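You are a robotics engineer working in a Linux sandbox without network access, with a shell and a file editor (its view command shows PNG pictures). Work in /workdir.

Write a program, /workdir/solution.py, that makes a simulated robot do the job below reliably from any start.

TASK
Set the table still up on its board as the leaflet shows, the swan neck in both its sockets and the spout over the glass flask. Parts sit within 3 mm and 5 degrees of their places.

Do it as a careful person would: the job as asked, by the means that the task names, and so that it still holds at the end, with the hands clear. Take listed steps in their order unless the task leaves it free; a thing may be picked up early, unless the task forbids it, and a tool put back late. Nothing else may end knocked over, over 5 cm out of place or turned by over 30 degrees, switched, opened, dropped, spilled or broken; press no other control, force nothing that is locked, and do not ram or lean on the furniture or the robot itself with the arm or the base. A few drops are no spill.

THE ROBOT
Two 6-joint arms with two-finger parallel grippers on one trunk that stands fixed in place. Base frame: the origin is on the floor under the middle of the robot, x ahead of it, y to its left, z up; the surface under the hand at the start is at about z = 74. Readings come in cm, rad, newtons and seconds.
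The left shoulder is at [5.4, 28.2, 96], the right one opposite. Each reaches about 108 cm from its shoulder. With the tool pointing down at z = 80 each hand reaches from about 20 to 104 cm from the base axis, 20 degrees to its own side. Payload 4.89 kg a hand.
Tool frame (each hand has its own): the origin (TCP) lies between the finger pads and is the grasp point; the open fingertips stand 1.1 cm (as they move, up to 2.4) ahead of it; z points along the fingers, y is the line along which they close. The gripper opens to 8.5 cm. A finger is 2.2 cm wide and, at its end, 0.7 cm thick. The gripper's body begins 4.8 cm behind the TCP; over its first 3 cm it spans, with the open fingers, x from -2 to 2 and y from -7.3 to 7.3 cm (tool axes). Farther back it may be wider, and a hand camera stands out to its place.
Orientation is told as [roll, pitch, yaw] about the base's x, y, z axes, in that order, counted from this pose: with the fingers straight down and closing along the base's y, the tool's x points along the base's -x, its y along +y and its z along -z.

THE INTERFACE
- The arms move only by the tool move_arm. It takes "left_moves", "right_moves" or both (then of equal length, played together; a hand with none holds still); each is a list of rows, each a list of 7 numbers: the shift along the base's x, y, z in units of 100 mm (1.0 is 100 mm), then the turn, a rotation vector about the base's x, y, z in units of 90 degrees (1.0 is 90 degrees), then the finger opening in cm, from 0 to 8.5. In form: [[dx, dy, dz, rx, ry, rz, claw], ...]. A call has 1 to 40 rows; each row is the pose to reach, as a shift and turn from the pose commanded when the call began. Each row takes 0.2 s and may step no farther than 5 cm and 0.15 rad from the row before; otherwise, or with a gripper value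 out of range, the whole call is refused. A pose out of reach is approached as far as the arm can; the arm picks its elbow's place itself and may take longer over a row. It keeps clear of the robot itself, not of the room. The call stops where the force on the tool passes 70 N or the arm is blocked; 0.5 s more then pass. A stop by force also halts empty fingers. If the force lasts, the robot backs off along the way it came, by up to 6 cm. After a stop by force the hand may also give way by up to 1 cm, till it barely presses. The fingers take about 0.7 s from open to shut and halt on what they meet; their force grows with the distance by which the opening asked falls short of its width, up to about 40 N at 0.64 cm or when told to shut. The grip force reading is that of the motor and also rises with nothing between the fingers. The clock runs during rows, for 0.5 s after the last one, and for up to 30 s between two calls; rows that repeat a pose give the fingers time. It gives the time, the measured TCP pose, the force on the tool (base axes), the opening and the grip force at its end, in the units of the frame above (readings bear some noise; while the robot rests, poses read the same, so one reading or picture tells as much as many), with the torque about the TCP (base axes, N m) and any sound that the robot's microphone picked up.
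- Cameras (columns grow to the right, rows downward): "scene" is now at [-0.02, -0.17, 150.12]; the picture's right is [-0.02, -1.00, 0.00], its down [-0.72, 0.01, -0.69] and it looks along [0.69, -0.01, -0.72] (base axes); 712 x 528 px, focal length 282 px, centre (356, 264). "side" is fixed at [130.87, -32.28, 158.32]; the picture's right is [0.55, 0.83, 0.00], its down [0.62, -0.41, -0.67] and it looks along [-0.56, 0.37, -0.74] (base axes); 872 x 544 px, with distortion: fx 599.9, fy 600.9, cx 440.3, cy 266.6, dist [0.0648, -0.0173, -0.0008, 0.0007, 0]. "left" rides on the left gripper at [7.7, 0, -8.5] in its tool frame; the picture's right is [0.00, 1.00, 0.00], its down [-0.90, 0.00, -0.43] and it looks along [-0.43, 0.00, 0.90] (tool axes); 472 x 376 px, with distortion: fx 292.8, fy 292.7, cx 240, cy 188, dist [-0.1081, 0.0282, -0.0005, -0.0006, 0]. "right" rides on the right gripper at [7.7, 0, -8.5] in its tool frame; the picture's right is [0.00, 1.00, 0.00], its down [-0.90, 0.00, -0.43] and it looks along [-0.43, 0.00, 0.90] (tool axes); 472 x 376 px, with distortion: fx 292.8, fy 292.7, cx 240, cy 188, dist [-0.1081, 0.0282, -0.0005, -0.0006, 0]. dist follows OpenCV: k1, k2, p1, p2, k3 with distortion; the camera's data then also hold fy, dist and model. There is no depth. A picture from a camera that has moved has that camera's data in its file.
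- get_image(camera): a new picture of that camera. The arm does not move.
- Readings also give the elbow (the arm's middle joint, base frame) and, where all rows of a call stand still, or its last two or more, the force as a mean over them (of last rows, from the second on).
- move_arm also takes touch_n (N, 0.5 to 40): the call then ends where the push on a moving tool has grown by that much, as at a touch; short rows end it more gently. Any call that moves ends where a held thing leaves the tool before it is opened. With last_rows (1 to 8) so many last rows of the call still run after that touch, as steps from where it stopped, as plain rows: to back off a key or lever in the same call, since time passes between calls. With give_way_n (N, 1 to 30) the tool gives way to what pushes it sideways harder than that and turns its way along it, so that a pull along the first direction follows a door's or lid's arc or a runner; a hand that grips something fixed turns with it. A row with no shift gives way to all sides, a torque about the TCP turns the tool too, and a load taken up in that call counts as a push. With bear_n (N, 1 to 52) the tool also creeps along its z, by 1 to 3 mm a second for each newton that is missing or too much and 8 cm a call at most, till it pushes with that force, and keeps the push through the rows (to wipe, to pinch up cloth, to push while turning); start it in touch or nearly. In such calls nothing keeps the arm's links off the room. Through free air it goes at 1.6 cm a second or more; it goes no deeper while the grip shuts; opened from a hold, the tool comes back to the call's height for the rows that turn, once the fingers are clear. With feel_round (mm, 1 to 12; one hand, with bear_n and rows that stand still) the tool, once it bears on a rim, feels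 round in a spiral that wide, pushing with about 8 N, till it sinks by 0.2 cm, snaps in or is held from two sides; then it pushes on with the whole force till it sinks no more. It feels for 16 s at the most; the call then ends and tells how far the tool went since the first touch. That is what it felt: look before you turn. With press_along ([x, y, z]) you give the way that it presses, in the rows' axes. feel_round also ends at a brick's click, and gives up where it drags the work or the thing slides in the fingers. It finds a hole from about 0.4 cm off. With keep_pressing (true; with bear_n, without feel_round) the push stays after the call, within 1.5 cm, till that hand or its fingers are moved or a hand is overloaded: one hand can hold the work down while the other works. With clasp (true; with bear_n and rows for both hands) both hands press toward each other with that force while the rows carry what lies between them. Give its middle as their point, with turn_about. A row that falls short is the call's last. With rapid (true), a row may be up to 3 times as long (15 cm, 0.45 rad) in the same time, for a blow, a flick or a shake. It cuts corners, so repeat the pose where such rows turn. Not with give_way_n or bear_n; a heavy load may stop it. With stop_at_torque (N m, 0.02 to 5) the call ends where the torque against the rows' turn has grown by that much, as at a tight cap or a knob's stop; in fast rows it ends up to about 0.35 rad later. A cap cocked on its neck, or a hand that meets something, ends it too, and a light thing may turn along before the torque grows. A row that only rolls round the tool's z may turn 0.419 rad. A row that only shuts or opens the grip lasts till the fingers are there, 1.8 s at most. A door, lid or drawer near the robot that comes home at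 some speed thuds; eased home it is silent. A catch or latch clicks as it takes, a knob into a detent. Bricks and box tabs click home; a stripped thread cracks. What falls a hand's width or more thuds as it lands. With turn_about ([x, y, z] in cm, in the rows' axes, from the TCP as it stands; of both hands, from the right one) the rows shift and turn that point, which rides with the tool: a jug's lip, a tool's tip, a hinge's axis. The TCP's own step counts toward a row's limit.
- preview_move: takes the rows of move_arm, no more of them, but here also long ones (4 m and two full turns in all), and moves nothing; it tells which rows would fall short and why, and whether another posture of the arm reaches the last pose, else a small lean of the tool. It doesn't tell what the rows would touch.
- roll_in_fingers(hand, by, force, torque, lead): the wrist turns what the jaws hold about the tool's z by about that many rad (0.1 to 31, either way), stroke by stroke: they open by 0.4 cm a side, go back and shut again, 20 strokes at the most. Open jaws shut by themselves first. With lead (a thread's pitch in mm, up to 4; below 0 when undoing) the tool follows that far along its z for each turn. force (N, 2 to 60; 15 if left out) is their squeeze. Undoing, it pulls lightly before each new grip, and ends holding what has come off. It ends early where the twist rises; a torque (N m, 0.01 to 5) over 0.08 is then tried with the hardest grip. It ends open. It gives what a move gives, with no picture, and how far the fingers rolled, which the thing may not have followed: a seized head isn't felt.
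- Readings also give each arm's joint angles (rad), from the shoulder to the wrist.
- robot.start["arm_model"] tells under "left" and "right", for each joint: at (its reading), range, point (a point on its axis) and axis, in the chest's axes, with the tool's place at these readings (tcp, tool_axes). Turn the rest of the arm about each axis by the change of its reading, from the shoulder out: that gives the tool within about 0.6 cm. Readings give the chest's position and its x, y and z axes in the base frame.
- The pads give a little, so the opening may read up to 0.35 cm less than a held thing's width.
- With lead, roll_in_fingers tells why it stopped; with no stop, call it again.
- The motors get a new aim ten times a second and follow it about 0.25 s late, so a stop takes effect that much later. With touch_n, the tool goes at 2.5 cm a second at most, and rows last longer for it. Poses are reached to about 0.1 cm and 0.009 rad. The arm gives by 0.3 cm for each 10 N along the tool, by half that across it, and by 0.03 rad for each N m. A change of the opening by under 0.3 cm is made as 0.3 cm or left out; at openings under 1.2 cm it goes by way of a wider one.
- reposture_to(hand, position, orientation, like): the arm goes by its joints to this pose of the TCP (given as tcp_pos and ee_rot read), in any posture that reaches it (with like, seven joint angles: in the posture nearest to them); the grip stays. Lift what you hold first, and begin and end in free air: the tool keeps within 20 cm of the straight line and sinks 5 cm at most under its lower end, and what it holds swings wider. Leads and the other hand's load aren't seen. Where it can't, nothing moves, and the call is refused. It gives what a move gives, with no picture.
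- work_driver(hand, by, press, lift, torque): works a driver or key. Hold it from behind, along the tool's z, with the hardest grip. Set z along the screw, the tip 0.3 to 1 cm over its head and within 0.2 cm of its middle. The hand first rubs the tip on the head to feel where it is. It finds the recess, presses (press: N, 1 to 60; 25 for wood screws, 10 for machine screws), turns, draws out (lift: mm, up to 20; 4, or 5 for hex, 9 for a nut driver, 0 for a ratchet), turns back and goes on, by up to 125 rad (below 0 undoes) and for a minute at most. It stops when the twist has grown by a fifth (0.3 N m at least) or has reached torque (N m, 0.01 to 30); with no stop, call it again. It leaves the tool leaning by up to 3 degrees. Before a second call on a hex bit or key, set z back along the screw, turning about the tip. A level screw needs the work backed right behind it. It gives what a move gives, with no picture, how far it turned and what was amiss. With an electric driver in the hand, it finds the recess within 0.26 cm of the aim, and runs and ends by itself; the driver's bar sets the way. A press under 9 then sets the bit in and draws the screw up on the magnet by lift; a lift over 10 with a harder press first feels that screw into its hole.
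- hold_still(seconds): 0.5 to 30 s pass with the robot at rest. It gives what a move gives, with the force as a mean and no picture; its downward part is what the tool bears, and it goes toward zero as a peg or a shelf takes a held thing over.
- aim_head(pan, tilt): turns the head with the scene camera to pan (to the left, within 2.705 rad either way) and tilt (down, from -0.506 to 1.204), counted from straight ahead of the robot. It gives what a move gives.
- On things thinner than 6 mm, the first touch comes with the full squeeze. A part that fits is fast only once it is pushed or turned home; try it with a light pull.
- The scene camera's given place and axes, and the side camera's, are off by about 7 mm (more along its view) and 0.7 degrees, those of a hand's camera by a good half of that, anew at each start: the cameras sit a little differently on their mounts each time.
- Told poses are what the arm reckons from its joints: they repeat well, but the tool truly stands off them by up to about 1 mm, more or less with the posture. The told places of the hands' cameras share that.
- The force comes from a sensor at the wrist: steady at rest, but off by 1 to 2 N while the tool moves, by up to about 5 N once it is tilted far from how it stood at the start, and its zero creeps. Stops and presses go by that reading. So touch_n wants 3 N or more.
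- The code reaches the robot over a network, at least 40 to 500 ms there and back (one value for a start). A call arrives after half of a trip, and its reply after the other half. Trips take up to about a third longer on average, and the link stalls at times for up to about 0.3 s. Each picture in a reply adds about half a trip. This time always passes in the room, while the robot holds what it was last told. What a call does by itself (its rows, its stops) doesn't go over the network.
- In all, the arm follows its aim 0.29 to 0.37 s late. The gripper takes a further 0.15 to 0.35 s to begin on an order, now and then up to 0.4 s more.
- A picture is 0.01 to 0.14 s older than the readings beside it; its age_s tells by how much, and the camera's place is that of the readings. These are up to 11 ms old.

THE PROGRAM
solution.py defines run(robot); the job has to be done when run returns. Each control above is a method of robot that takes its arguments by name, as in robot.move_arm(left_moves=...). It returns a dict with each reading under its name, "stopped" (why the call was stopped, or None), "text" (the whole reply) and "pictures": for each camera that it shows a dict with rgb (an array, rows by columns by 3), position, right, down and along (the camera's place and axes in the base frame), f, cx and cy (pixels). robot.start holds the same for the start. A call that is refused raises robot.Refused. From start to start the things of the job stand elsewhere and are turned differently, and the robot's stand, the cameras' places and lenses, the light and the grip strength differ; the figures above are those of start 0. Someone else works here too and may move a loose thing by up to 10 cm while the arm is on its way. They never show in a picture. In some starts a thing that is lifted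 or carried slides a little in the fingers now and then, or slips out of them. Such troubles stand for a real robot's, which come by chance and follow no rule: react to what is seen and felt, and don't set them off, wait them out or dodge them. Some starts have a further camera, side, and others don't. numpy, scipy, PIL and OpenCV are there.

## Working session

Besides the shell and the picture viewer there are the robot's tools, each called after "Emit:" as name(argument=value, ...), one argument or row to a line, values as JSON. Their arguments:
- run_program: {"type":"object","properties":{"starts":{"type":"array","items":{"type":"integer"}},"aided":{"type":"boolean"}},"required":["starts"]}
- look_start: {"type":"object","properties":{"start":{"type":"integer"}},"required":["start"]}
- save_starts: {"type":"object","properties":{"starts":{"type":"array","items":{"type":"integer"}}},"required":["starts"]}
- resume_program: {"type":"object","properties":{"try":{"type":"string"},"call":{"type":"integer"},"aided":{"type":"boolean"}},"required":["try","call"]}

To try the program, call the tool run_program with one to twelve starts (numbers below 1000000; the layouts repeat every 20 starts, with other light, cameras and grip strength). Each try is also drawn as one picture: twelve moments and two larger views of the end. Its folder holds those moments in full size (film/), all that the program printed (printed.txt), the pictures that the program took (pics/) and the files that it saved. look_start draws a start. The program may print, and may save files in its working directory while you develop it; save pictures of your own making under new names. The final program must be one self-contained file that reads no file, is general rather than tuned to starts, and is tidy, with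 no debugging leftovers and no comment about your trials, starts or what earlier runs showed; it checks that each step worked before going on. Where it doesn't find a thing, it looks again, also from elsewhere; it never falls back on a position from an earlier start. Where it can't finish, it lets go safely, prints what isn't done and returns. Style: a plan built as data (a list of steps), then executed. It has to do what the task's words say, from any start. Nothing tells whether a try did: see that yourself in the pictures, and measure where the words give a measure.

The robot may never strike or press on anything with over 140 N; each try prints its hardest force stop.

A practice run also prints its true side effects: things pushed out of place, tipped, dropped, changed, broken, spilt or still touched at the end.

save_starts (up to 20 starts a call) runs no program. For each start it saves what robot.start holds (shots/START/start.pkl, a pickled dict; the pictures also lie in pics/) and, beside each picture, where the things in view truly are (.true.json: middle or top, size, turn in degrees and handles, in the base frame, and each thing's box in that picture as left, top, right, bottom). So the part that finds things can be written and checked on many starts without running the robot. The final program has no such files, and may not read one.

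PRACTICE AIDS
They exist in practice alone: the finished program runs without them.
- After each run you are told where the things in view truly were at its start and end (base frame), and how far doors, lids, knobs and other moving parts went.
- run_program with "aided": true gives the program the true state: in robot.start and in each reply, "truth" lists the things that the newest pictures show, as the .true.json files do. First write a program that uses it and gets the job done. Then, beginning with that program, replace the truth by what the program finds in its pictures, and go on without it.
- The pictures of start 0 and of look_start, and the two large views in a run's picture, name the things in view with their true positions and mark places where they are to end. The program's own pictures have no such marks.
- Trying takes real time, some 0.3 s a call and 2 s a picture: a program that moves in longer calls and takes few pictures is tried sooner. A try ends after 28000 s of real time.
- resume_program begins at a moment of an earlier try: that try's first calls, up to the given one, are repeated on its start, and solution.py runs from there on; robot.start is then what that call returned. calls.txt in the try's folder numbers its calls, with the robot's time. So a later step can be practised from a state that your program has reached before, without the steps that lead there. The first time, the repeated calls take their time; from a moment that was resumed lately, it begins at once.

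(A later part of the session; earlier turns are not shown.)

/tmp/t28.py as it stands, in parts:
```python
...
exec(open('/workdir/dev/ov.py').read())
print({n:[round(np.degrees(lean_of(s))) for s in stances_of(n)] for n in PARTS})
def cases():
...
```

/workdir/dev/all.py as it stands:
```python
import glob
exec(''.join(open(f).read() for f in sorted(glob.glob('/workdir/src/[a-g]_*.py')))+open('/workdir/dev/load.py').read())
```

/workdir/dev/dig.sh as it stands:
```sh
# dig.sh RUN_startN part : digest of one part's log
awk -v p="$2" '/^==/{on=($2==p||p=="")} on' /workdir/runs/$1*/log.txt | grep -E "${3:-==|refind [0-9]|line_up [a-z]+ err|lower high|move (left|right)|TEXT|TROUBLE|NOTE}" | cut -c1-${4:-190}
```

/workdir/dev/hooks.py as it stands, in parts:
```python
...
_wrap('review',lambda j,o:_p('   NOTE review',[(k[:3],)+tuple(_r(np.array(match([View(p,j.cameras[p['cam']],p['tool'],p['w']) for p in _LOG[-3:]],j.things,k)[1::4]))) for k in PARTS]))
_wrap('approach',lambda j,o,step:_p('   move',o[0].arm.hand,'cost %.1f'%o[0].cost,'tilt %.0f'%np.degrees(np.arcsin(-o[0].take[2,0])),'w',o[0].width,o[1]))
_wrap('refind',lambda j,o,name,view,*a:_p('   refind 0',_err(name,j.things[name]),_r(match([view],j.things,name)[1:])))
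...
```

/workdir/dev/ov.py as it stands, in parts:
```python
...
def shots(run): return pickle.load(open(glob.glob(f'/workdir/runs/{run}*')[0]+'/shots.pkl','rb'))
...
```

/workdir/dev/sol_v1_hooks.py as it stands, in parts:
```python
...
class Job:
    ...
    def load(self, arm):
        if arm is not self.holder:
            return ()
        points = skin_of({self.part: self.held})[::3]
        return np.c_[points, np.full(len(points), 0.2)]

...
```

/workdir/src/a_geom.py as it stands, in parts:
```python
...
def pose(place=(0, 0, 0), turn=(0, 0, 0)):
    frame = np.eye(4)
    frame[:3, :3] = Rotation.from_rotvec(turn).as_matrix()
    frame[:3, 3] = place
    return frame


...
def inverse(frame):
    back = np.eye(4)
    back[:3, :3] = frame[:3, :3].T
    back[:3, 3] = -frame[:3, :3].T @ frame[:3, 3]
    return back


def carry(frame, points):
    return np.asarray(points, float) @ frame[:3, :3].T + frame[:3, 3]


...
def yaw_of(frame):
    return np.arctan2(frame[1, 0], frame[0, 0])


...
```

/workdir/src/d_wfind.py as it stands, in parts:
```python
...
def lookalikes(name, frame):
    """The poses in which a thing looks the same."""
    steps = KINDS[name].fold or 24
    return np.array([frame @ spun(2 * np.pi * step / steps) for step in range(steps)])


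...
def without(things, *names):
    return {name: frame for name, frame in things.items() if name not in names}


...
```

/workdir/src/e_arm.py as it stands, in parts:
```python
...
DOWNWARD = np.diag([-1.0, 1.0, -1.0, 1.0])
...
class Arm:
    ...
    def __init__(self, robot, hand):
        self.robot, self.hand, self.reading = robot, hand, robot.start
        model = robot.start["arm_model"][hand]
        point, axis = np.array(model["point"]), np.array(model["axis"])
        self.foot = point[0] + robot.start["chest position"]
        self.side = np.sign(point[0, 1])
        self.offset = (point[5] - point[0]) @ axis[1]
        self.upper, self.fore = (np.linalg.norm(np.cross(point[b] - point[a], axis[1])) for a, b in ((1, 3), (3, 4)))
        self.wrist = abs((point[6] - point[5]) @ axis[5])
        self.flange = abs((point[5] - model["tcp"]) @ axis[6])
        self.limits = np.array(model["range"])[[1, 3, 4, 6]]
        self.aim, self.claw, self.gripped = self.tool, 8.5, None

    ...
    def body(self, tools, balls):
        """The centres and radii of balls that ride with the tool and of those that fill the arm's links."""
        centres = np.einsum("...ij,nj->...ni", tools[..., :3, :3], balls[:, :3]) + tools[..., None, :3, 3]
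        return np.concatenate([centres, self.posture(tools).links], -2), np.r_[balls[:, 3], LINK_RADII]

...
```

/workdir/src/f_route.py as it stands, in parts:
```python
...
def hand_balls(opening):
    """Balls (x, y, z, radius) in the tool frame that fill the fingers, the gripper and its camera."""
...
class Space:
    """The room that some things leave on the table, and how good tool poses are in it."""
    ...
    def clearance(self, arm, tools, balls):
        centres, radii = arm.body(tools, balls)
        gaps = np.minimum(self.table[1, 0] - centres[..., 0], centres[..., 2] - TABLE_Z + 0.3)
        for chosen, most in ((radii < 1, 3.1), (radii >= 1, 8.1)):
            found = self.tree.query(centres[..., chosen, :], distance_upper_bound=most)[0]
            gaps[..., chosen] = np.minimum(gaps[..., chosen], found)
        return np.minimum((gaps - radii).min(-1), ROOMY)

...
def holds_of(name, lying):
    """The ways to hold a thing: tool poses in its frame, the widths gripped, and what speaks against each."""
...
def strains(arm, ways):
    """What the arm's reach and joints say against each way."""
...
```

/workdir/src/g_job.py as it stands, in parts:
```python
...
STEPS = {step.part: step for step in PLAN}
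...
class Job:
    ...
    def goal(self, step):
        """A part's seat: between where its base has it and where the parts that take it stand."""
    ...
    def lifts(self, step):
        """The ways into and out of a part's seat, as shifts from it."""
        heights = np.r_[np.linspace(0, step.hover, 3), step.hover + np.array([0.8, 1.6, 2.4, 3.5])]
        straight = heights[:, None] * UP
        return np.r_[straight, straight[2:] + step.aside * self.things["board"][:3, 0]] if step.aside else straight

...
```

Emit:
run_program(
  starts=[20,21,23,24,25,26,27,28,29,30,31,32],
  aided=true,
)

```text
start 20: the program ran to its end; ended at 698 s after 292 calls; force stops 0; side effects: none; picture: runs/032_start20/film.png
truly, at the start (base frame, cm): still board middle [83.9, -11.2, 79.1], turned -172.0 degrees; spirit burner middle [55.8, 27.7, 75.7], turned 12.0 degrees; iron trivet middle [82.4, 22.3, 76.2], turned 114.0 degrees; copper boiler middle [65.4, 26.0, 77.5], turned -87.0 degrees; brass sieve middle [61.2, 6.7, 75.7], turned 71.0 degrees; copper column middle [86.4, 39.4, 76.5], turned -179.0 degrees; onion dome middle [59.2, -10.6, 76.9], turned -7.0 degrees; copper cooler middle [60.5, -29.0, 78.5], turned 102.0 degrees; swan neck pipe middle [91.3, -33.7, 80.2], turned -75.0 degrees; glass flask middle [74.9, -28.1, 76.5], turned -103.0 degrees; pipe rest middle [91.3, -33.7, 77.7], turned -75.0 degrees
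truly, at the end (base frame, cm): still board middle [83.9, -11.2, 79.1], turned -172.0 degrees; spirit burner middle [91.7, -10.1, 77.5], turned -10.0 degrees; iron trivet middle [91.8, -10.0, 78.0], turned 69.0 degrees; copper boiler middle [91.8, -10.0, 83.2], turned -109.0 degrees; brass sieve middle [91.8, -10.0, 86.8], turned 61.0 degrees; copper column middle [91.9, -10.0, 88.2], turned 129.0 degrees; onion dome middle [91.8, -10.1, 92.6], turned 2.0 degrees; copper cooler middle [77.2, -12.2, 86.3], turned -172.0 degrees; swan neck pipe middle [85.3, -11.0, 94.4], turned -172.0 degrees; glass flask middle [73.0, -12.7, 78.3], turned -95.0 degrees
The still is set up.
highs | slid bur, search bur=done, slid coo, search coo=done, search nec=done
final bur 0.12, tri 0.09, boi 0.09, sie 0.09, col 0.12, dom 0.03, fla 0.03, coo 0.08, nec 0.09

start 21: the program ran to its end; ended at 747 s after 327 calls; force stops 0; side effects: none; picture: runs/032_start21/film.png
truly, at the start (base frame, cm): still board middle [71.9, 12.3, 79.1], turned 91.0 degrees; spirit burner middle [51.8, 11.8, 75.7], turned -150.0 degrees; iron trivet middle [70.2, 37.1, 76.2], turned -74.0 degrees; copper boiler middle [55.6, 41.8, 77.5], turned 168.0 degrees; brass sieve middle [52.9, 20.2, 75.7], turned -153.0 degrees; copper column middle [71.5, 48.8, 76.5], turned 101.0 degrees; onion dome middle [50.4, -8.9, 76.9], turned -21.0 degrees; copper cooler middle [60.4, -19.9, 78.5], turned -158.0 degrees; swan neck pipe middle [78.8, -14.3, 80.2], turned -98.0 degrees; glass flask middle [58.6, 0.4, 76.5], turned -131.0 degrees; pipe rest middle [78.8, -14.3, 77.7], turned -98.0 degrees; leaflet middle [95.5, 43.1, 87.3], turned -104.0 degrees
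truly, at the end (base frame, cm): still board middle [71.9, 12.3, 79.1], turned 91.0 degrees; spirit burner middle [71.9, 4.3, 77.5], turned -164.0 degrees; iron trivet middle [71.9, 4.2, 78.0], turned -29.0 degrees; copper boiler middle [71.8, 4.2, 83.2], turned 137.0 degrees; brass sieve middle [71.9, 4.2, 86.8], turned -153.0 degrees; copper column middle [71.8, 4.2, 88.2], turned 86.0 degrees; onion dome middle [71.8, 4.2, 92.6], turned -8.0 degrees; copper cooler middle [71.8, 19.0, 86.3], turned 90.0 degrees; swan neck pipe middle [71.9, 10.8, 94.4], turned 90.0 degrees; glass flask middle [71.7, 23.3, 78.3], turned 169.0 degrees
Setback: it slipped out of the fingers.
The still is set up.
highs col-0.34 | slid col, search col=done, slid dom, search dom=done, search coo, slid nec, search nec=done
final bur 0.14, tri 0.17, boi 0.26, sie 0.17, col 0.26, dom 0.26, fla 0.01, coo 0.02, nec 0.03

start 23: the program ran to its end; ended at 921 s after 360 calls; force stops 0; side effects: none; picture: runs/032_start23/film.png
truly, at the start (base frame, cm): still board middle [76.3, 4.4, 79.1], turned 1.0 degrees; spirit burner middle [51.3, 13.2, 75.7], turned 155.0 degrees; iron trivet middle [74.6, 23.5, 76.2], turned -166.0 degrees; copper boiler middle [55.0, 46.9, 77.5], turned 151.0 degrees; brass sieve middle [51.0, 33.5, 75.7], turned 18.0 degrees; copper column middle [75.9, 49.0, 76.5], turned 7.0 degrees; onion dome middle [56.2, -30.0, 76.9], turned -138.0 degrees; copper cooler middle [61.9, -18.8, 78.5], turned 161.0 degrees; swan neck pipe middle [77.4, -27.3, 80.2], turned -61.0 degrees; glass flask middle [60.1, -6.9, 76.5], turned -28.0 degrees; pipe rest middle [77.4, -27.3, 77.7], turned -61.0 degrees
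truly, at the end (base frame, cm): still board middle [76.3, 4.4, 79.1], turned 1.0 degrees; spirit burner middle [68.3, 4.2, 77.5], turned 149.0 degrees; iron trivet middle [68.4, 4.3, 78.0], turned 120.0 degrees; copper boiler middle [68.4, 4.3, 83.2], turned 122.0 degrees; brass sieve middle [68.3, 4.3, 86.8], turned -10.0 degrees; copper column middle [68.4, 4.2, 88.2], turned -8.0 degrees; onion dome middle [68.4, 4.1, 92.6], turned -108.0 degrees; copper cooler middle [61.9, -18.8, 78.5], turned 161.0 degrees; swan neck pipe middle [77.4, -27.3, 80.2], turned -61.0 degrees; glass flask middle [51.8, 13.5, 75.9], turned 98.0 degrees
Setback: the burner is not where it was.
Setback: it slipped out of the fingers.
Setback: the fingers met something at the flask.
Setback: the fingers met something at the flask.
Setback: the flask is not where it was.
Setback: the fingers met something at the flask.
Setback: the fingers met something at the flask.
Setback: the fingers met something at the flask.
Setback: the fingers met something at the flask.
Not in place: flask, cooler, neck.
highs | search bur, slid tri, search tri=done, search fla, search fla, search fla, search fla, search fla, search fla, search fla
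final bur 0.06, tri 0.11, boi 0.11, sie 0.04, col 0.12, dom 0.19, fla 36.65 t93, coo 30.75 y160, nec 34.81 y-62

start 24: the program ran to its end; ended at 626 s after 286 calls; force stops 0; side effects: none; picture: runs/032_start24/film.png
truly, at the start (base frame, cm): still board middle [81.1, -3.3, 79.1], turned -167.0 degrees; spirit burner middle [58.9, 5.4, 75.7], turned -84.0 degrees; iron trivet middle [79.5, 26.2, 76.2], turned 1.0 degrees; copper boiler middle [60.5, 34.5, 77.5], turned -73.0 degrees; brass sieve middle [49.0, 18.1, 75.7], turned -178.0 degrees; copper column middle [74.9, 46.8, 76.5], turned -162.0 degrees; onion dome middle [58.2, 16.1, 76.9], turned 126.0 degrees; copper cooler middle [56.1, -21.2, 78.5], turned -144.0 degrees; swan neck pipe middle [81.4, -25.6, 80.2], turned -90.0 degrees; glass flask middle [59.5, -41.1, 76.5], turned 52.0 degrees; pipe rest middle [81.4, -25.6, 77.7], turned -90.0 degrees
truly, at the end (base frame, cm): still board middle [81.1, -3.3, 79.1], turned -167.0 degrees; spirit burner middle [88.9, -1.5, 77.5], turned -87.0 degrees; iron trivet middle [88.9, -1.5, 78.0], turned -47.0 degrees; copper boiler middle [89.0, -1.5, 83.2], turned -91.0 degrees; brass sieve middle [89.0, -1.5, 86.8], turned 166.0 degrees; copper column middle [89.0, -1.4, 88.2], turned 151.0 degrees; onion dome middle [89.1, -1.4, 92.6], turned 110.0 degrees; copper cooler middle [74.6, -4.9, 86.3], turned -166.0 degrees; swan neck pipe middle [82.7, -3.0, 94.4], turned -167.0 degrees; glass flask middle [70.4, -5.8, 78.3], turned 81.0 degrees
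The still is set up.
highs nec1.13 | slid nec, slid nec, search nec=done
final bur 0.01, tri 0.01, boi 0.11, sie 0.11, col 0.15, dom 0.23, fla 0.03, coo 0.07, nec 0.14

start 25: the program ran to its end; ended at 594 s after 293 calls; force stops 0; side effects: none; picture: runs/032_start25/film.png
truly, at the start (base frame, cm): still board middle [92.0, -12.3, 79.1], turned -171.0 degrees; spirit burner middle [65.7, 24.7, 75.7], turned -177.0 degrees; iron trivet middle [77.2, 10.2, 76.2], turned -150.0 degrees; copper boiler middle [56.6, 12.6, 77.5], turned -64.0 degrees; brass sieve middle [65.4, -8.0, 75.7], turned 87.0 degrees; copper column middle [76.0, 31.4, 76.5], turned 98.0 degrees; onion dome middle [53.1, -1.5, 76.9], turned 165.0 degrees; copper cooler middle [55.2, -20.9, 78.5], turned -112.0 degrees; swan neck pipe middle [75.2, -41.4, 80.2], turned -119.0 degrees; glass flask middle [63.4, -42.9, 76.5], turned 163.0 degrees; pipe rest middle [75.2, -41.4, 77.7], turned -119.0 degrees; leaflet middle [101.1, 23.8, 87.3], turned -92.0 degrees
truly, at the end (base frame, cm): still board middle [92.0, -12.3, 79.1], turned -171.0 degrees; spirit burner middle [99.9, -11.1, 77.5], turned -153.0 degrees; iron trivet middle [100.0, -11.0, 78.0], turned -171.0 degrees; copper boiler middle [99.9, -11.1, 83.2], turned -73.0 degrees; brass sieve middle [99.9, -11.1, 86.8], turned 96.0 degrees; copper column middle [99.8, -11.1, 88.2], turned 81.0 degrees; onion dome middle [99.8, -11.0, 92.6], turned 160.0 degrees; copper cooler middle [85.3, -13.5, 86.3], turned -171.0 degrees; swan neck pipe middle [93.4, -12.1, 94.4], turned -170.0 degrees; glass flask middle [81.2, -14.1, 78.3], turned -172.0 degrees
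The still is set up.
highs col-0.25 | slid sie, search sie=done, slid col, search col=done, search nec=done
final bur 0.05, tri 0.11, boi 0.05, sie 0.05, col 0.11, dom 0.11, fla 0.10, coo 0.16, nec 0.09

start 26: the program ran to its end; ended at 586 s after 266 calls; force stops 0; side effects: none; picture: runs/032_start26/film.png
truly, at the start (base frame, cm): still board middle [78.9, 8.7, 79.1], turned -89.0 degrees; spirit burner middle [77.3, 47.3, 75.7], turned 153.0 degrees; iron trivet middle [78.5, 37.0, 76.2], turned 3.0 degrees; copper boiler middle [56.0, 48.7, 77.5], turned -59.0 degrees; brass sieve middle [50.1, 8.7, 75.7], turned -75.0 degrees; copper column middle [68.7, 47.7, 76.5], turned 22.0 degrees; onion dome middle [60.6, 14.2, 76.9], turned -151.0 degrees; copper cooler middle [66.3, -11.3, 78.5], turned -84.0 degrees; swan neck pipe middle [77.6, -19.5, 80.2], turned -112.0 degrees; glass flask middle [56.2, -15.8, 76.5], turned -66.0 degrees; pipe rest middle [77.6, -19.5, 77.7], turned -112.0 degrees; leaflet middle [99.5, 38.8, 87.3], turned -94.0 degrees
truly, at the end (base frame, cm): still board middle [78.9, 8.7, 79.1], turned -89.0 degrees; spirit burner middle [78.7, 16.7, 77.5], turned 124.0 degrees; iron trivet middle [78.8, 16.6, 78.0], turned -89.0 degrees; copper boiler middle [78.8, 16.7, 83.2], turned -102.0 degrees; brass sieve middle [78.8, 16.6, 86.8], turned -59.0 degrees; copper column middle [78.8, 16.7, 88.2], turned -7.0 degrees; onion dome middle [78.8, 16.7, 92.6], turned -149.0 degrees; copper cooler middle [79.0, 2.0, 86.3], turned -89.0 degrees; swan neck pipe middle [78.8, 10.2, 94.4], turned -89.0 degrees; glass flask middle [79.0, -2.3, 78.3], turned 11.0 degrees
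The still is set up.
highs | slid nec, search nec=done
final bur 0.06, tri 0.11, boi 0.04, sie 0.11, col 0.04, dom 0.04, fla 0.09, coo 0.03, nec 0.07

start 27: the program ran to its end; ended at 652 s after 256 calls; force stops 0; side effects: none; picture: runs/032_start27/film.png
truly, at the start (base frame, cm): still board middle [88.7, 4.5, 79.1], turned 20.0 degrees; spirit burner middle [66.1, 13.6, 75.7], turned -117.0 degrees; iron trivet middle [70.5, 25.0, 76.2], turned -21.0 degrees; copper boiler middle [71.4, 50.5, 77.5], turned 123.0 degrees; brass sieve middle [57.5, 42.4, 75.7], turned -132.0 degrees; copper column middle [91.4, 39.9, 76.5], turned 83.0 degrees; onion dome middle [61.2, -3.1, 76.9], turned 150.0 degrees; copper cooler middle [67.9, -30.2, 78.5], turned -139.0 degrees; swan neck pipe middle [87.1, -21.9, 80.2], turned -80.0 degrees; glass flask middle [57.8, 13.7, 76.5], turned -124.0 degrees; pipe rest middle [87.1, -21.9, 77.7], turned -80.0 degrees
truly, at the end (base frame, cm): still board middle [88.7, 4.5, 79.1], turned 20.0 degrees; spirit burner middle [81.1, 1.9, 77.5], turned -142.0 degrees; iron trivet middle [81.1, 1.9, 78.0], turned -100.0 degrees; copper boiler middle [81.0, 1.9, 83.2], turned 82.0 degrees; brass sieve middle [81.0, 1.9, 86.8], turned -169.0 degrees; copper column middle [81.1, 1.9, 88.2], turned 58.0 degrees; onion dome middle [81.0, 1.9, 92.6], turned 155.0 degrees; copper cooler middle [67.9, -30.2, 78.5], turned -139.0 degrees; swan neck pipe middle [87.1, -21.9, 80.2], turned -80.0 degrees; glass flask middle [57.8, 13.7, 76.5], turned -124.0 degrees
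Setback: the sieve is not where it was.
Setback: no grip brings the flask to its place.
Setback: no grip brings the flask to its place.
Setback: no grip brings the flask to its place.
Setback: no grip brings the flask to its place.
Setback: no grip brings the flask to its place.
Setback: no grip brings the flask to its place.
Not in place: flask, cooler, neck.
highs | search sie, slid dom, search dom=done, search fla, search fla, search fla, search fla, search fla
final bur 0.16, tri 0.16, boi 0.23, sie 0.23, col 0.16, dom 0.23, fla 41.63, coo 43.49 y-159, nec 29.53 y-100

start 28: the program ran to its end; ended at 1297 s after 552 calls; force stops 0; side effects: none; picture: runs/032_start28/film.png
truly, at the start (base frame, cm): still board middle [70.7, -8.8, 79.1], turned 6.0 degrees; spirit burner middle [58.5, 3.6, 75.7], turned 77.0 degrees; iron trivet middle [69.5, 25.5, 76.2], turned -124.0 degrees; copper boiler middle [56.5, 40.2, 77.5], turned 86.0 degrees; brass sieve middle [54.8, 17.9, 75.7], turned -128.0 degrees; copper column middle [68.8, 39.6, 76.5], turned 165.0 degrees; onion dome middle [46.7, -12.8, 76.9], turned -154.0 degrees; copper cooler middle [56.3, -34.2, 78.5], turned 81.0 degrees; swan neck pipe middle [66.6, -27.6, 80.2], turned -77.0 degrees; glass flask middle [47.0, -38.2, 76.5], turned 114.0 degrees; pipe rest middle [66.6, -27.6, 77.7], turned -77.0 degrees; leaflet middle [91.9, 30.8, 87.3], turned -100.0 degrees
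truly, at the end (base frame, cm): still board middle [70.7, -8.8, 79.1], turned 6.0 degrees; spirit burner middle [62.7, -9.5, 77.5], turned 52.0 degrees; iron trivet middle [62.8, -9.6, 78.0], turned 5.0 degrees; copper boiler middle [62.8, -9.5, 83.2], turned 37.0 degrees; brass sieve middle [62.8, -9.5, 86.8], turned -159.0 degrees; copper column middle [62.8, -9.5, 88.2], turned 126.0 degrees; onion dome middle [62.8, -9.6, 92.6], turned -148.0 degrees; copper cooler middle [77.5, -8.1, 86.3], turned 7.0 degrees; swan neck pipe middle [69.3, -9.0, 94.4], turned 6.0 degrees; glass flask middle [81.6, -7.6, 78.3], turned 135.0 degrees
Setback: it slipped out of the fingers.
Setback: it slipped out of the fingers.
Setback: it slipped out of the fingers.
Setback: it slipped out of the fingers.
Setback: it slipped out of the fingers.
Setback: it slipped out of the fingers.
Setback: it slipped out of the fingers.
The still is set up.
highs tri-0.47 | search tri, search tri, search tri, search tri, search sie, search col, slid fla, search fla=done, search coo, search coo, search coo, slid coo, search coo=done, slid nec, search nec=done
final bur 0.14, tri 0.07, boi 0.15, sie 0.15, col 0.15, dom 0.07, fla 0.06, coo 0.12, nec 0.10

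start 29: the program ran to its end; ended at 684 s after 269 calls; force stops 0; side effects: none; picture: runs/032_start29/film.png
truly, at the start (base frame, cm): still board middle [69.3, -13.8, 79.1], turned -10.0 degrees; spirit burner middle [48.3, 14.3, 75.7], turned 93.0 degrees; iron trivet middle [69.6, 15.7, 76.2], turned 90.0 degrees; copper boiler middle [56.8, 31.6, 77.5], turned -6.0 degrees; brass sieve middle [45.3, -17.3, 75.7], turned -24.0 degrees; copper column middle [55.6, 6.7, 76.5], turned 1.0 degrees; onion dome middle [62.6, -41.1, 76.9], turned -127.0 degrees; copper cooler middle [48.2, -43.1, 78.5], turned 116.0 degrees; swan neck pipe middle [78.5, -35.6, 80.2], turned -81.0 degrees; glass flask middle [63.2, -30.3, 76.5], turned 100.0 degrees; pipe rest middle [78.5, -35.6, 77.7], turned -81.0 degrees
truly, at the end (base frame, cm): still board middle [69.3, -13.8, 79.1], turned -10.0 degrees; spirit burner middle [61.5, -12.4, 77.5], turned 68.0 degrees; iron trivet middle [61.4, -12.4, 78.0], turned 110.0 degrees; copper boiler middle [61.5, -12.3, 83.2], turned -47.0 degrees; brass sieve middle [61.5, -12.3, 86.8], turned 10.0 degrees; copper column middle [61.5, -12.4, 88.2], turned -9.0 degrees; onion dome middle [61.5, -12.4, 92.6], turned -90.0 degrees; copper cooler middle [76.0, -15.0, 86.3], turned -10.0 degrees; swan neck pipe middle [67.9, -13.6, 94.4], turned -10.0 degrees; glass flask middle [80.1, -15.8, 78.3], turned 90.0 degrees; brood frame middle [52.0, 87.3, 79.3], turned -90.0 degrees
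The still is set up.
highs | search nec=done
final bur 0.08, tri 0.02, boi 0.14, sie 0.14, col 0.08, dom 0.08, fla 0.10, coo 0.09, nec 0.10

start 30: the program ran to its end; ended at 589 s after 281 calls; force stops 0; side effects: none; picture: runs/032_start30/film.png
truly, at the start (base frame, cm): still board middle [71.1, 4.3, 79.1], turned -96.0 degrees; spirit burner middle [54.7, 16.5, 75.7], turned 25.0 degrees; iron trivet middle [69.7, 36.5, 76.2], turned 97.0 degrees; copper boiler middle [54.0, 34.5, 77.5], turned -86.0 degrees; brass sieve middle [46.9, 13.9, 75.7], turned 68.0 degrees; copper column middle [74.1, 50.0, 76.5], turned 106.0 degrees; onion dome middle [54.0, -3.4, 76.9], turned 105.0 degrees; copper cooler middle [52.2, -40.1, 78.5], turned -71.0 degrees; swan neck pipe middle [70.3, -28.4, 80.2], turned -70.0 degrees; glass flask middle [53.5, -26.2, 76.5], turned 40.0 degrees; pipe rest middle [70.3, -28.4, 77.7], turned -70.0 degrees
truly, at the end (base frame, cm): still board middle [71.1, 4.3, 79.1], turned -96.0 degrees; spirit burner middle [71.9, 12.3, 77.5], turned 33.0 degrees; iron trivet middle [72.0, 12.2, 78.0], turned 24.0 degrees; copper boiler middle [72.0, 12.2, 83.2], turned -107.0 degrees; brass sieve middle [71.9, 12.2, 86.8], turned 76.0 degrees; copper column middle [71.9, 12.2, 88.2], turned 70.0 degrees; onion dome middle [71.9, 12.2, 92.6], turned 115.0 degrees; copper cooler middle [70.4, -2.4, 86.3], turned -95.0 degrees; swan neck pipe middle [71.3, 5.8, 94.4], turned -96.0 degrees; glass flask middle [70.0, -6.7, 78.3], turned 124.0 degrees
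Setback: the sieve is not where it was.
The still is set up.
highs | search sie, slid nec, search nec=done
final bur 0.06, tri 0.08, boi 0.08, sie 0.07, col 0.07, dom 0.07, fla 0.08, coo 0.03, nec 0.04

start 31: the program ran to its end; ended at 671 s after 282 calls; force stops 0; side effects: none; picture: runs/032_start31/film.png
truly, at the start (base frame, cm): still board middle [65.0, 2.0, 79.1], turned -83.0 degrees; spirit burner middle [58.8, 39.4, 75.7], turned -164.0 degrees; iron trivet middle [68.0, 27.4, 76.2], turned 72.0 degrees; copper boiler middle [51.4, 26.9, 77.5], turned -175.0 degrees; brass sieve middle [46.3, 14.1, 75.7], turned 96.0 degrees; copper column middle [69.8, 43.0, 76.5], turned 122.0 degrees; onion dome middle [49.5, 1.9, 76.9], turned -61.0 degrees; copper cooler middle [50.6, -12.1, 78.5], turned 89.0 degrees; swan neck pipe middle [59.4, -28.5, 80.2], turned -100.0 degrees; glass flask middle [41.1, -11.9, 76.5], turned 83.0 degrees; pipe rest middle [59.4, -28.5, 77.7], turned -100.0 degrees; leaflet middle [90.1, 22.9, 87.3], turned -79.0 degrees
truly, at the end (base frame, cm): still board middle [65.0, 2.0, 79.1], turned -83.0 degrees; spirit burner middle [63.9, 10.0, 77.5], turned 159.0 degrees; iron trivet middle [64.0, 9.9, 78.0], turned 38.0 degrees; copper boiler middle [64.0, 9.9, 83.2], turned 177.0 degrees; brass sieve middle [64.0, 9.9, 86.8], turned 88.0 degrees; copper column middle [64.0, 10.0, 88.2], turned 84.0 degrees; onion dome middle [64.0, 10.0, 92.6], turned -54.0 degrees; copper cooler middle [65.9, -4.6, 86.3], turned -82.0 degrees; swan neck pipe middle [64.8, 3.5, 94.4], turned -83.0 degrees; glass flask middle [66.4, -8.7, 78.3], turned 46.0 degrees
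The still is set up.
highs | slid fla, search fla=done, slid nec, search nec=done
final bur 0.14, tri 0.05, boi 0.05, sie 0.05, col 0.06, dom 0.06, fla 0.23, coo 0.08, nec 0.02

start 32: the program ran to its end; ended at 575 s after 268 calls; force stops 0; side effects: none; picture: runs/032_start32/film.png
truly, at the start (base frame, cm): still board middle [71.3, -2.7, 79.1], turned -86.0 degrees; spirit burner middle [58.3, -14.1, 75.7], turned 70.0 degrees; iron trivet middle [79.6, 20.6, 76.2], turned -96.0 degrees; copper boiler middle [58.9, 24.7, 77.5], turned 59.0 degrees; brass sieve middle [51.9, -4.8, 75.7], turned -34.0 degrees; copper column middle [78.3, 38.0, 76.5], turned -3.0 degrees; onion dome middle [53.8, -22.9, 76.9], turned -170.0 degrees; copper cooler middle [57.6, -39.2, 78.5], turned 138.0 degrees; swan neck pipe middle [77.2, -34.4, 80.2], turned -65.0 degrees; glass flask middle [72.1, -52.7, 76.5], turned -137.0 degrees; pipe rest middle [77.2, -34.4, 77.7], turned -65.0 degrees
truly, at the end (base frame, cm): still board middle [71.3, -2.7, 79.1], turned -86.0 degrees; spirit burner middle [70.7, 5.3, 77.5], turned 74.0 degrees; iron trivet middle [70.7, 5.4, 78.0], turned -86.0 degrees; copper boiler middle [70.8, 5.4, 83.2], turned 33.0 degrees; brass sieve middle [70.7, 5.4, 86.8], turned -15.0 degrees; copper column middle [70.7, 5.4, 88.2], turned -14.0 degrees; onion dome middle [70.7, 5.3, 92.6], turned -151.0 degrees; copper cooler middle [71.8, -9.4, 86.3], turned -86.0 degrees; swan neck pipe middle [71.2, -1.1, 94.4], turned -86.0 degrees; glass flask middle [72.0, -13.7, 78.3], turned -28.0 degrees
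The still is set up.
highs | search nec=done
final bur 0.05, tri 0.13, boi 0.13, sie 0.13, col 0.13, dom 0.05, fla 0.07, coo 0.03, nec 0.10
```

```bash
cd /workdir; awk '/== flask/{f=1} f' runs/032_start23/log.txt | grep -vE "search/look_round|hold" | sed -E 's/ M \[[^]]*\]//' | cut -c1-200 | head -34; echo; awk '/== flask/{f=1} f' runs/032_start27/log.txt | grep -E "NOTE|TROU" | head -3; grep -A12 "== flask" runs/02[2-8]_start[27]7/log.txt runs/0*_start7/log.txt 2>/dev/null| grep "move [lr][ei]" | cut -c1-120
```

```text
== flask
199   move r 7 approach/travel/park t 426.6 [68.31, 4.2, 107.98] F [0.1, 0.5, -0.1] w 3.28 0.1  
200   move r 20 approach/travel/park t 431.4 [37.92, -61.94, 112.03] F [0.1, 0.3, -0.3] w 8.51 0.0  
201   move l 30 approach/travel t 438.1 [59.89, -6.84, 94.15] F [-1.1, -0.3, -0.7] w 8.51 0.1  
202   look 66 approach TRUE [60.1, -6.9, 76.5] y-28 t0 z74.0
   refind 0 flask err [-0.03, -0.02, 0.01]  [0.63, 0.75, 0.56, 0.88, 133.0]
203   move l 11 approach/travel t 441.2 [60.01, -6.86, 83.61] F [-0.7, -1.0, -1.3] w 8.51 0.0  
204   look 67 approach TRUE [60.1, -6.9, 76.5] y-28 t0 z74.0
   refind 0 flask err [0.01, -0.05, 0.02]  [0.65, 0.71, 0.43, 0.87, 210.0]
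   move left cost 4.3 tilt 8 w 2.4 True
205   move l 1 take t 443.1 [60.01, -6.85, 83.6] F [-0.7, -1.1, -1.5] w 4.64 0.0  
206   move l 11 take t 446.0 [59.98, -6.83, 80.33] F [-0.5, -0.8, -0.5] w 4.64 0.1  
207   look 68 take TRUE [60.1, -6.9, 76.5] y-28 t0 z74.0
   refind 0 flask err [0.04, -0.08, 0.03]  [0.53, 0.53, 0.4, 0.78, 224.0]
208   move l 1 take t 448.2 [59.99, -6.84, 80.37] F [-1.1, 0.2, 1.4] w 2.29 35.7  
210   look 69 take TRUE [60.0, -6.9, 76.5] y-29 t0 z74.0
211   move l 7 take t 451.6 [59.96, -6.86, 82.33] F [-0.5, -1.1, -1.4] w 2.29 35.4  TRUE [60.0, -6.9, 78.4] y-29 t0 z75.9 inhand [0.5, 0.0, 3.9]
212   move l 40 seat/hover/travel t 453.9 [59.94, -6.86, 95.01] F [-1.2, -0.7, -0.9] w 0.0 28.4 stopped in row 9 (left hand): the held thing left the tool; the commanded pose is now the measured one T
     TEXT heard: thud
   TROUBLE it slipped out of the fingers
213   move l 1 unload/let_go t 455.3 [59.94, -6.86, 95.03] F [-0.9, -0.7, -1.1] w 3.41 0.0  
215   move l 6 unload/let_go t 458.3 [59.94, -6.86, 98.36] F [-0.7, -0.6, -0.8] w 3.41 0.0  
   NOTE search flask err [-2.33, -0.28, 2.15]  lean 89 False
== flask
228   move l 40 approach/travel t 508.6 [57.05, 14.38, 89.36] F [3.9, 0.5, 1.1] w 8.47 0.1  
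229   move l 5 approach/travel t 510.3 [57.07, 14.37, 82.84] F [3.5, 0.6, 0.4] w 8.47 0.1  
230   look 73 approach TRUE [51.8, 13.5, 75.9] y98 t93 z73.8
   refind 0 flask err [-2.33, -0.28, 2.15]  [0.59, 0.64, 0.18, 0.99, 179.0]
   move left cost 2.9 tilt -70 w 3.9 False
231   move l 1 take t 512.1 [57.07, 14.37, 82.81] F [3.7, 0.8, 0.2] w 6.07 0.0  
232   move l 27 take t 517.3 [54.58, 14.0, 77.06] F [1.3, -0.3, 3.6] w 6.07 0.0 stopped in row 23 (left hand): touch's line, as far along as the tool got 
233   move l 1 take t 518.2 [54.63, 14.0, 77.05] F [2.2, -0.1, 1.9] w 6.07 0.2  
235   move l 20 take t 524.0 [57.15, 14.38, 82.64] F [4.6, 0.0, -0.5] w 6.07 0.1  
   TROUBLE the fingers met something at the flask

   TROUBLE no grip brings the flask to its place
   NOTE search flask err [0.16, 0.02, 0.0]  lean 0 False
   TROUBLE no grip brings the flask to its place
runs/024_start27/log.txt-   move left cost 11.7 tilt -32 w 2.4 True
runs/011_start7/log.txt-   move left cost 2.6 tilt 27 True
runs/019_start7/log.txt-   move left cost 11.5 tilt -32 w 2.4 True
runs/019_start7/log.txt-   move left cost 11.6 tilt -32 w 2.4 True
runs/019_start7/log.txt-   move left cost 11.6 tilt -32 w 2.4 True
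```

```bash
cd /workdir; awk '/== flask/{f=1} f' runs/032_start23/log.txt | grep -E "touch's|move (left|right)|look .* (take|approach)|refind" | sed -E 's/ M \[[^]]*\]//; s/\(left hand.*//' | cut -c1-140 | tail -n +9 | head -24; python dev/ov.py 032_start23 73 70
```

```text
230   look 73 approach TRUE [51.8, 13.5, 75.9] y98 t93 z73.8
   refind 0 flask err [-2.33, -0.28, 2.15]  [0.59, 0.64, 0.18, 0.99, 179.0]
   move left cost 2.9 tilt -70 w 3.9 False
232   move l 27 take t 517.3 [54.58, 14.0, 77.06] F [1.3, -0.3, 3.6] w 6.07 0.0 stopped in row 23 
250   look 77 approach TRUE [51.8, 13.5, 75.9] y98 t93 z73.8
   refind 0 flask err [-2.32, -0.33, 2.15]  [0.58, 0.65, 0.19, 0.98, 180.0]
   move left cost 2.9 tilt -70 w 3.9 False
252   move l 27 take t 586.1 [54.54, 14.02, 77.02] F [1.4, -0.7, 3.8] w 6.07 0.1 stopped in row 23 
269   look 81 approach TRUE [51.8, 13.5, 75.9] y98 t93 z73.8
   refind 0 flask err [-0.82, -0.12, 0.2]  [0.4, 0.45, 0.5, 0.73, 140.0]
271   look 82 approach TRUE [51.8, 13.5, 75.9] y98 t93 z73.8
   refind 0 flask err [-0.82, -0.17, 0.2]  [0.33, 0.4, 0.44, 0.73, 208.0]
   move left cost 4.3 tilt 8 w 2.4 True
274   look 83 take TRUE [51.8, 13.5, 75.9] y98 t93 z73.8
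292   look 87 approach TRUE [51.8, 13.5, 75.9] y98 t93 z73.8
   refind 0 flask err [-2.35, -0.35, 2.14]  [0.53, 0.53, 0.22, 0.98, 191.0]
   move left cost 2.9 tilt -70 w 3.9 False
294   move l 28 take t 701.1 [54.64, 14.1, 77.11] F [3.4, 0.1, 1.8] w 6.07 0.1 stopped in row 23 
312   look 91 approach TRUE [51.8, 13.5, 75.9] y98 t93 z73.8
   refind 0 flask err [-2.34, -0.34, 2.15]  [0.55, 0.61, 0.2, 0.98, 184.0]
   move left cost 2.9 tilt -70 w 3.9 False
314   move l 27 take t 769.8 [54.76, 14.06, 77.1] F [2.9, 0.5, 1.8] w 6.07 0.0 stopped in row 23 
332   look 95 approach TRUE [51.8, 13.5, 75.9] y98 t93 z73.8
   refind 0 flask err [-2.33, -0.37, 2.14]  [0.55, 0.58, 0.19, 0.98, 183.0]
```

View /workdir/dev/a.png

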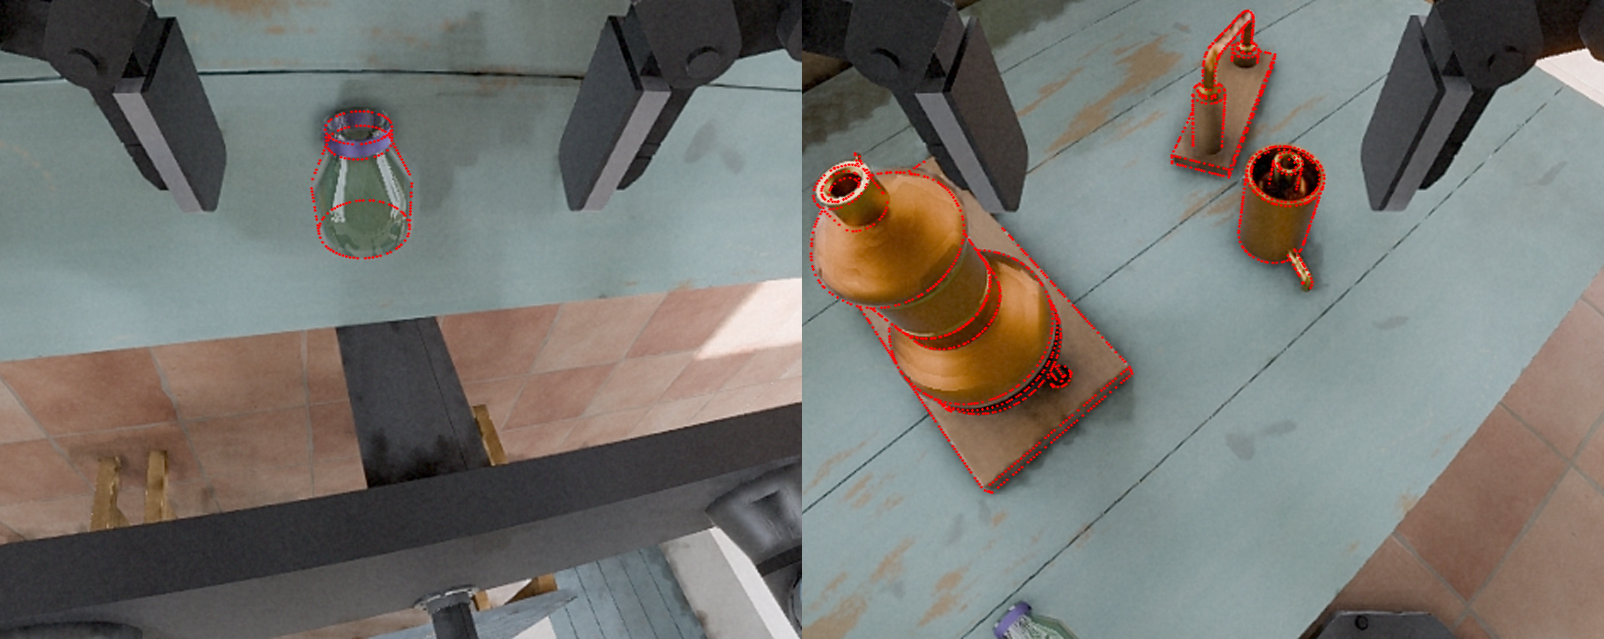

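```bash
cd /workdir; ls runs/032_start23/film; grep -E "^23[1-3] " runs/032_start23/log.txt | cut -c1-140; cat > /tmp/t32.py <<'E'
import sys; sys.argv.append('x'); exec(open('/tmp/t28.py').read())
class R: pass
r=R(); r.start=pickle.load(open(sorted(glob.glob('shots/*/start.pkl'))[0],'rb')); job=Job(r)
p=shots('032_start23')[73]; t=p['tool'].copy(); t[:3,3]=[54.58,14,77.06]; print(np.round(t,2))
a=job.arms[0]; c,rad=a.body(t,hand_balls(6.1)); i=np.argsort(c[:,2]-rad)[:3]; print(np.round(c[i],1),rad[i]); print(np.round(c[-8:],1), a.flange,a.wrist)
sp=Space(without(p['things'],'flask'),p['table']); d=sp.tree.query(c)[0]-rad; i=np.argsort(d)[:3]; print(np.round(c[i],1),rad[i],d[i])
E
python /tmp/t32.py | tail -n +2
```

```text
00_0s.png
01_22s.png
02_61s.png
03_120s.png
04_156s.png
05_204s.png
06_280s.png
07_352s.png
08_438s.png
09_578s.png
10_770s.png
11_921s.png
231   move l 1 take t 512.1 [57.07, 14.37, 82.81] F [3.7, 0.8, 0.2] M [-0.04, 0.08, -0.03] w 6.07 0.0  
232   move l 27 take t 517.3 [54.58, 14.0, 77.06] F [1.3, -0.3, 3.6] M [0.06, -0.18, -0.14] w 6.07 0.0 stopped in row 23 (left hand): touch'
233   move l 1 take t 518.2 [54.63, 14.0, 77.05] F [2.2, -0.1, 1.9] M [0.01, -0.04, -0.14] w 6.07 0.2  
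[[-0.3  -0.1  -0.95 54.58]
 [ 0.18  0.97 -0.16 14.  ]
 [ 0.94 -0.22 -0.27 77.06]
 [ 0.    0.    0.    1.  ]]
[[53.  16.9 75.1]
 [53.5 17.  75.3]
 [54.  17.1 75.4]] [0.4 0.4 0.4]
[[ 74.8  18.2  93.2]
 [ 75.8  24.8  93.2]
 [ 76.8  31.5  93.2]
 [ 70.2  32.5  97.4]
 [ 63.7  33.4 101.5]
 [ 57.1  34.4 105.7]
 [ 50.6  35.4 109.9]
 [ 44.   36.3 114.1]] 24.206228 9.993297000000004
[[62.8  9.1 79.7]
 [62.7  9.2 80.3]
 [62.6 11.4 80.1]] [0.55 0.55 2.2 ] [1.81008406 2.00406054 2.00543592]
```

```bash
cd /workdir; python -c "
import cv2
a=cv2.imread('runs/032_start23/film/10_770s.png'); print(a.shape); h,w=a.shape[:2]
cv2.imwrite('dev/a.png',cv2.resize(a[int(h*.2):int(h*.65),int(w*.25):int(w*.65)],None,fx=3,fy=3,interpolation=cv2.INTER_CUBIC))"
```

```text
(400, 640, 3)
```

View /workdir/dev/a.png

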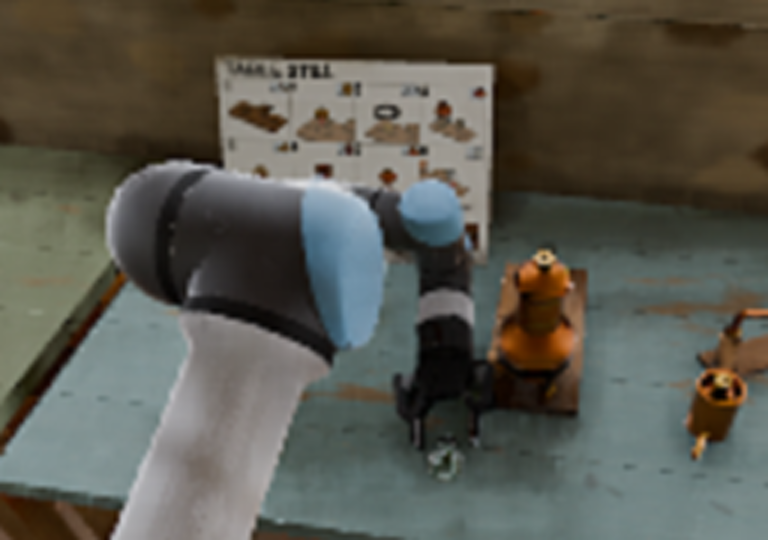

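```bash
cd /workdir; cat > /tmp/t33.py <<'E'
import sys; sys.argv.append('x'); exec(open('/tmp/t28.py').read().replace("print({n","({n"))
class R: pass
r=R(); r.start=pickle.load(open(glob.glob('shots/7/start.pkl')[0],'rb')); job=Job(r)
S=shots('032_start27'); p=S[-1]; T=job.things=dict(p['things']); n='flask'; st=STEPS[n]; sp=Space(without(T,n),p['table']); print(p['table'].round(1),{k:v[:3,3].round(1).tolist() for k,v in T.items() if k in('board','leaflet','rest','dome')})
H,W,C=holds_of(n,False); goal=job.goal(st); print(goal[:3,3],r.start['chest position'])
ways=np.stack([pose(l)@lookalikes(n,goal)@H[:,None] for l in job.lifts(st)],2)
for a in job.arms:
  for h in range(len(H)):
    s=strains(a,ways[h]); ok=np.isfinite(s)
    if not ok.any(): continue
    g=np.min([sp.clearance(a,ways[h,ok],hand_balls(o)) for o in (W[h],W[h]+1.1)],(0,2)); k=g.argmax(); t=ways[h,ok][k]
    if g[k]<-.9: continue
    c,rad=a.body(t,hand_balls(W[h]+1.1)); d=np.minimum(sp.tree.query(c)[0],p['table'][1,0]-c[...,0])-rad; i,j=np.unravel_index(d.argmin(),d.shape)
    print(a.hand[0],'w',W[h],'c%.1f'%C[h],'tilt %.0f'%np.degrees(np.arcsin(-t[0,2,0])),'yaw %.0f'%np.degrees(yaw_of(t[0]@DOWNWARD)),'n',ok.sum(),'strain %.1f'%s[ok][k],'gap %.2f'%g[k],'at lift',i,np.round(carry(inverse(t[i]),c[i,j]),1),rad[j],np.round(carry(inverse(T['board']),c[i,j]),1))
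E
python /tmp/t33.py
```

```text
[[ 51.5 -54.5]
 [114.   74.5]] {'board': [88.7, 4.6, 74.1], 'leaflet': [109.4, 40.7, 74.0], 'rest': [87.2, -21.9, 74.0], 'dome': [81.1, 1.9, 89.8]}
[99.04437026  8.32776699 75.8945189 ] [-0.01, 0.01, 96.02]
l w 3.9 c0.5 tilt 21 yaw -10 n 2 strain 2.2 gap -0.81 at lift 0 [ 0.  -1.3 -6.9] 2.1 [ 8.   0.2 11.1]
l w 3.9 c0.9 tilt 27 yaw -55 n 5 strain 1.7 gap -0.53 at lift 8 [ 0.9 -3.2 -2.5] 0.55 [8.1 1.2 8. ]
l w 3.9 c1.4 tilt 34 yaw 5 n 7 strain 0.3 gap -0.48 at lift 1 [ 1.1 -2.7 -4. ] 0.55 [ 7.  -1.7  7.7]
l w 3.9 c2.0 tilt 41 yaw -10 n 7 strain 0.1 gap -0.51 at lift 1 [ 0.4 -2.7 -4. ] 0.55 [ 6.8 -0.7  7.8]
l w 3.9 c1.6 tilt -32 yaw 140 n 5 strain 0.7 gap -0.50 at lift 0 [-0.3  3.2 -2.5] 0.55 [7.3 0.  6.6]
l w 3.9 c0.9 tilt 21 yaw -10 n 3 strain 1.7 gap -0.74 at lift 0 [ 0.  -1.3 -6.9] 2.1 [ 7.7  0.4 11.1]
l w 3.9 c1.3 tilt 27 yaw -55 n 6 strain 1.4 gap -0.48 at lift 1 [ 0.8 -3.2 -2.5] 0.55 [7.3 1.6 6.8]
l w 3.9 c1.8 tilt 34 yaw -70 n 7 strain 2.1 gap -0.45 at lift 7 [ 0.  -5.1 -3.2] 0.55 [6.6 2.5 8. ]
l w 3.9 c2.4 tilt 41 yaw -70 n 7 strain 1.2 gap -0.49 at lift 7 [ 0.  -5.1 -3.2] 0.55 [6.6 2.9 7.7]
l w 3.9 c2.0 tilt -32 yaw 125 n 5 strain 1.2 gap -0.52 at lift 8 [ 0.4  2.7 -4. ] 0.55 [8.7 1.  9.7]
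l w 3.9 c1.3 tilt 27 yaw -55 n 5 strain 2.1 gap -0.53 at lift 0 [-0.  -1.3 -6.9] 2.1 [ 9.   2.5 10.8]
l w 3.9 c1.8 tilt 34 yaw -40 n 6 strain 0.3 gap -0.51 at lift 0 [-0.3 -3.2 -2.5] 0.55 [ 7.7 -0.6  6.9]
l w 3.9 c2.4 tilt 41 yaw -55 n 7 strain 0.5 gap -0.50 at lift 2 [-0.3 -2.9 -3.2] 0.55 [7.7 1.1 8. ]
l w 3.9 c1.2 tilt -22 yaw 140 n 3 strain 2.1 gap -0.73 at lift 0 [ 0.   1.3 -6.9] 2.1 [ 8.3  2.1 11. ]
l w 3.9 c2.0 tilt -32 yaw 140 n 5 strain 0.7 gap -0.49 at lift 0 [-0.3  3.2 -2.5] 0.55 [7.1 0.4 6.6]
l w 2.4 c3.5 tilt 21 yaw -25 n 2 strain 2.2 gap -0.41 at lift 0 [-0.3 -2.5 -2.3] 0.55 [ 8.6 -1.1 10.3]
l w 2.4 c3.9 tilt 27 yaw 5 n 5 strain 1.0 gap -0.24 at lift 3 [ 0.8 -2.1 -1.2] 0.39999999999999997 [ 8.8 -1.6 10.3]
l w 2.4 c4.4 tilt 34 yaw 20 n 7 strain 1.0 gap -0.33 at lift 0 [ 8.2  0.  -9.7] 2.8 [-1.9  0.  11.5]
l w 2.4 c5.0 tilt 41 yaw -25 n 7 strain 0.1 gap -0.37 at lift 0 [-0.3 -2.1 -0.7] 0.39999999999999997 [ 8.8 -0.8  8.7]
l w 2.4 c3.8 tilt -22 yaw 140 n 2 strain 2.8 gap -0.34 at lift 0 [ 0.3  2.1 -1.2] 0.39999999999999997 [ 8.9 -0.5  9.3]
l w 2.4 c4.6 tilt -32 yaw -160 n 5 strain 1.6 gap 0.07 at lift 0 [ -8.5  -5.3 -24.2] 5.0 [-9.6  5.3 24.1]
```

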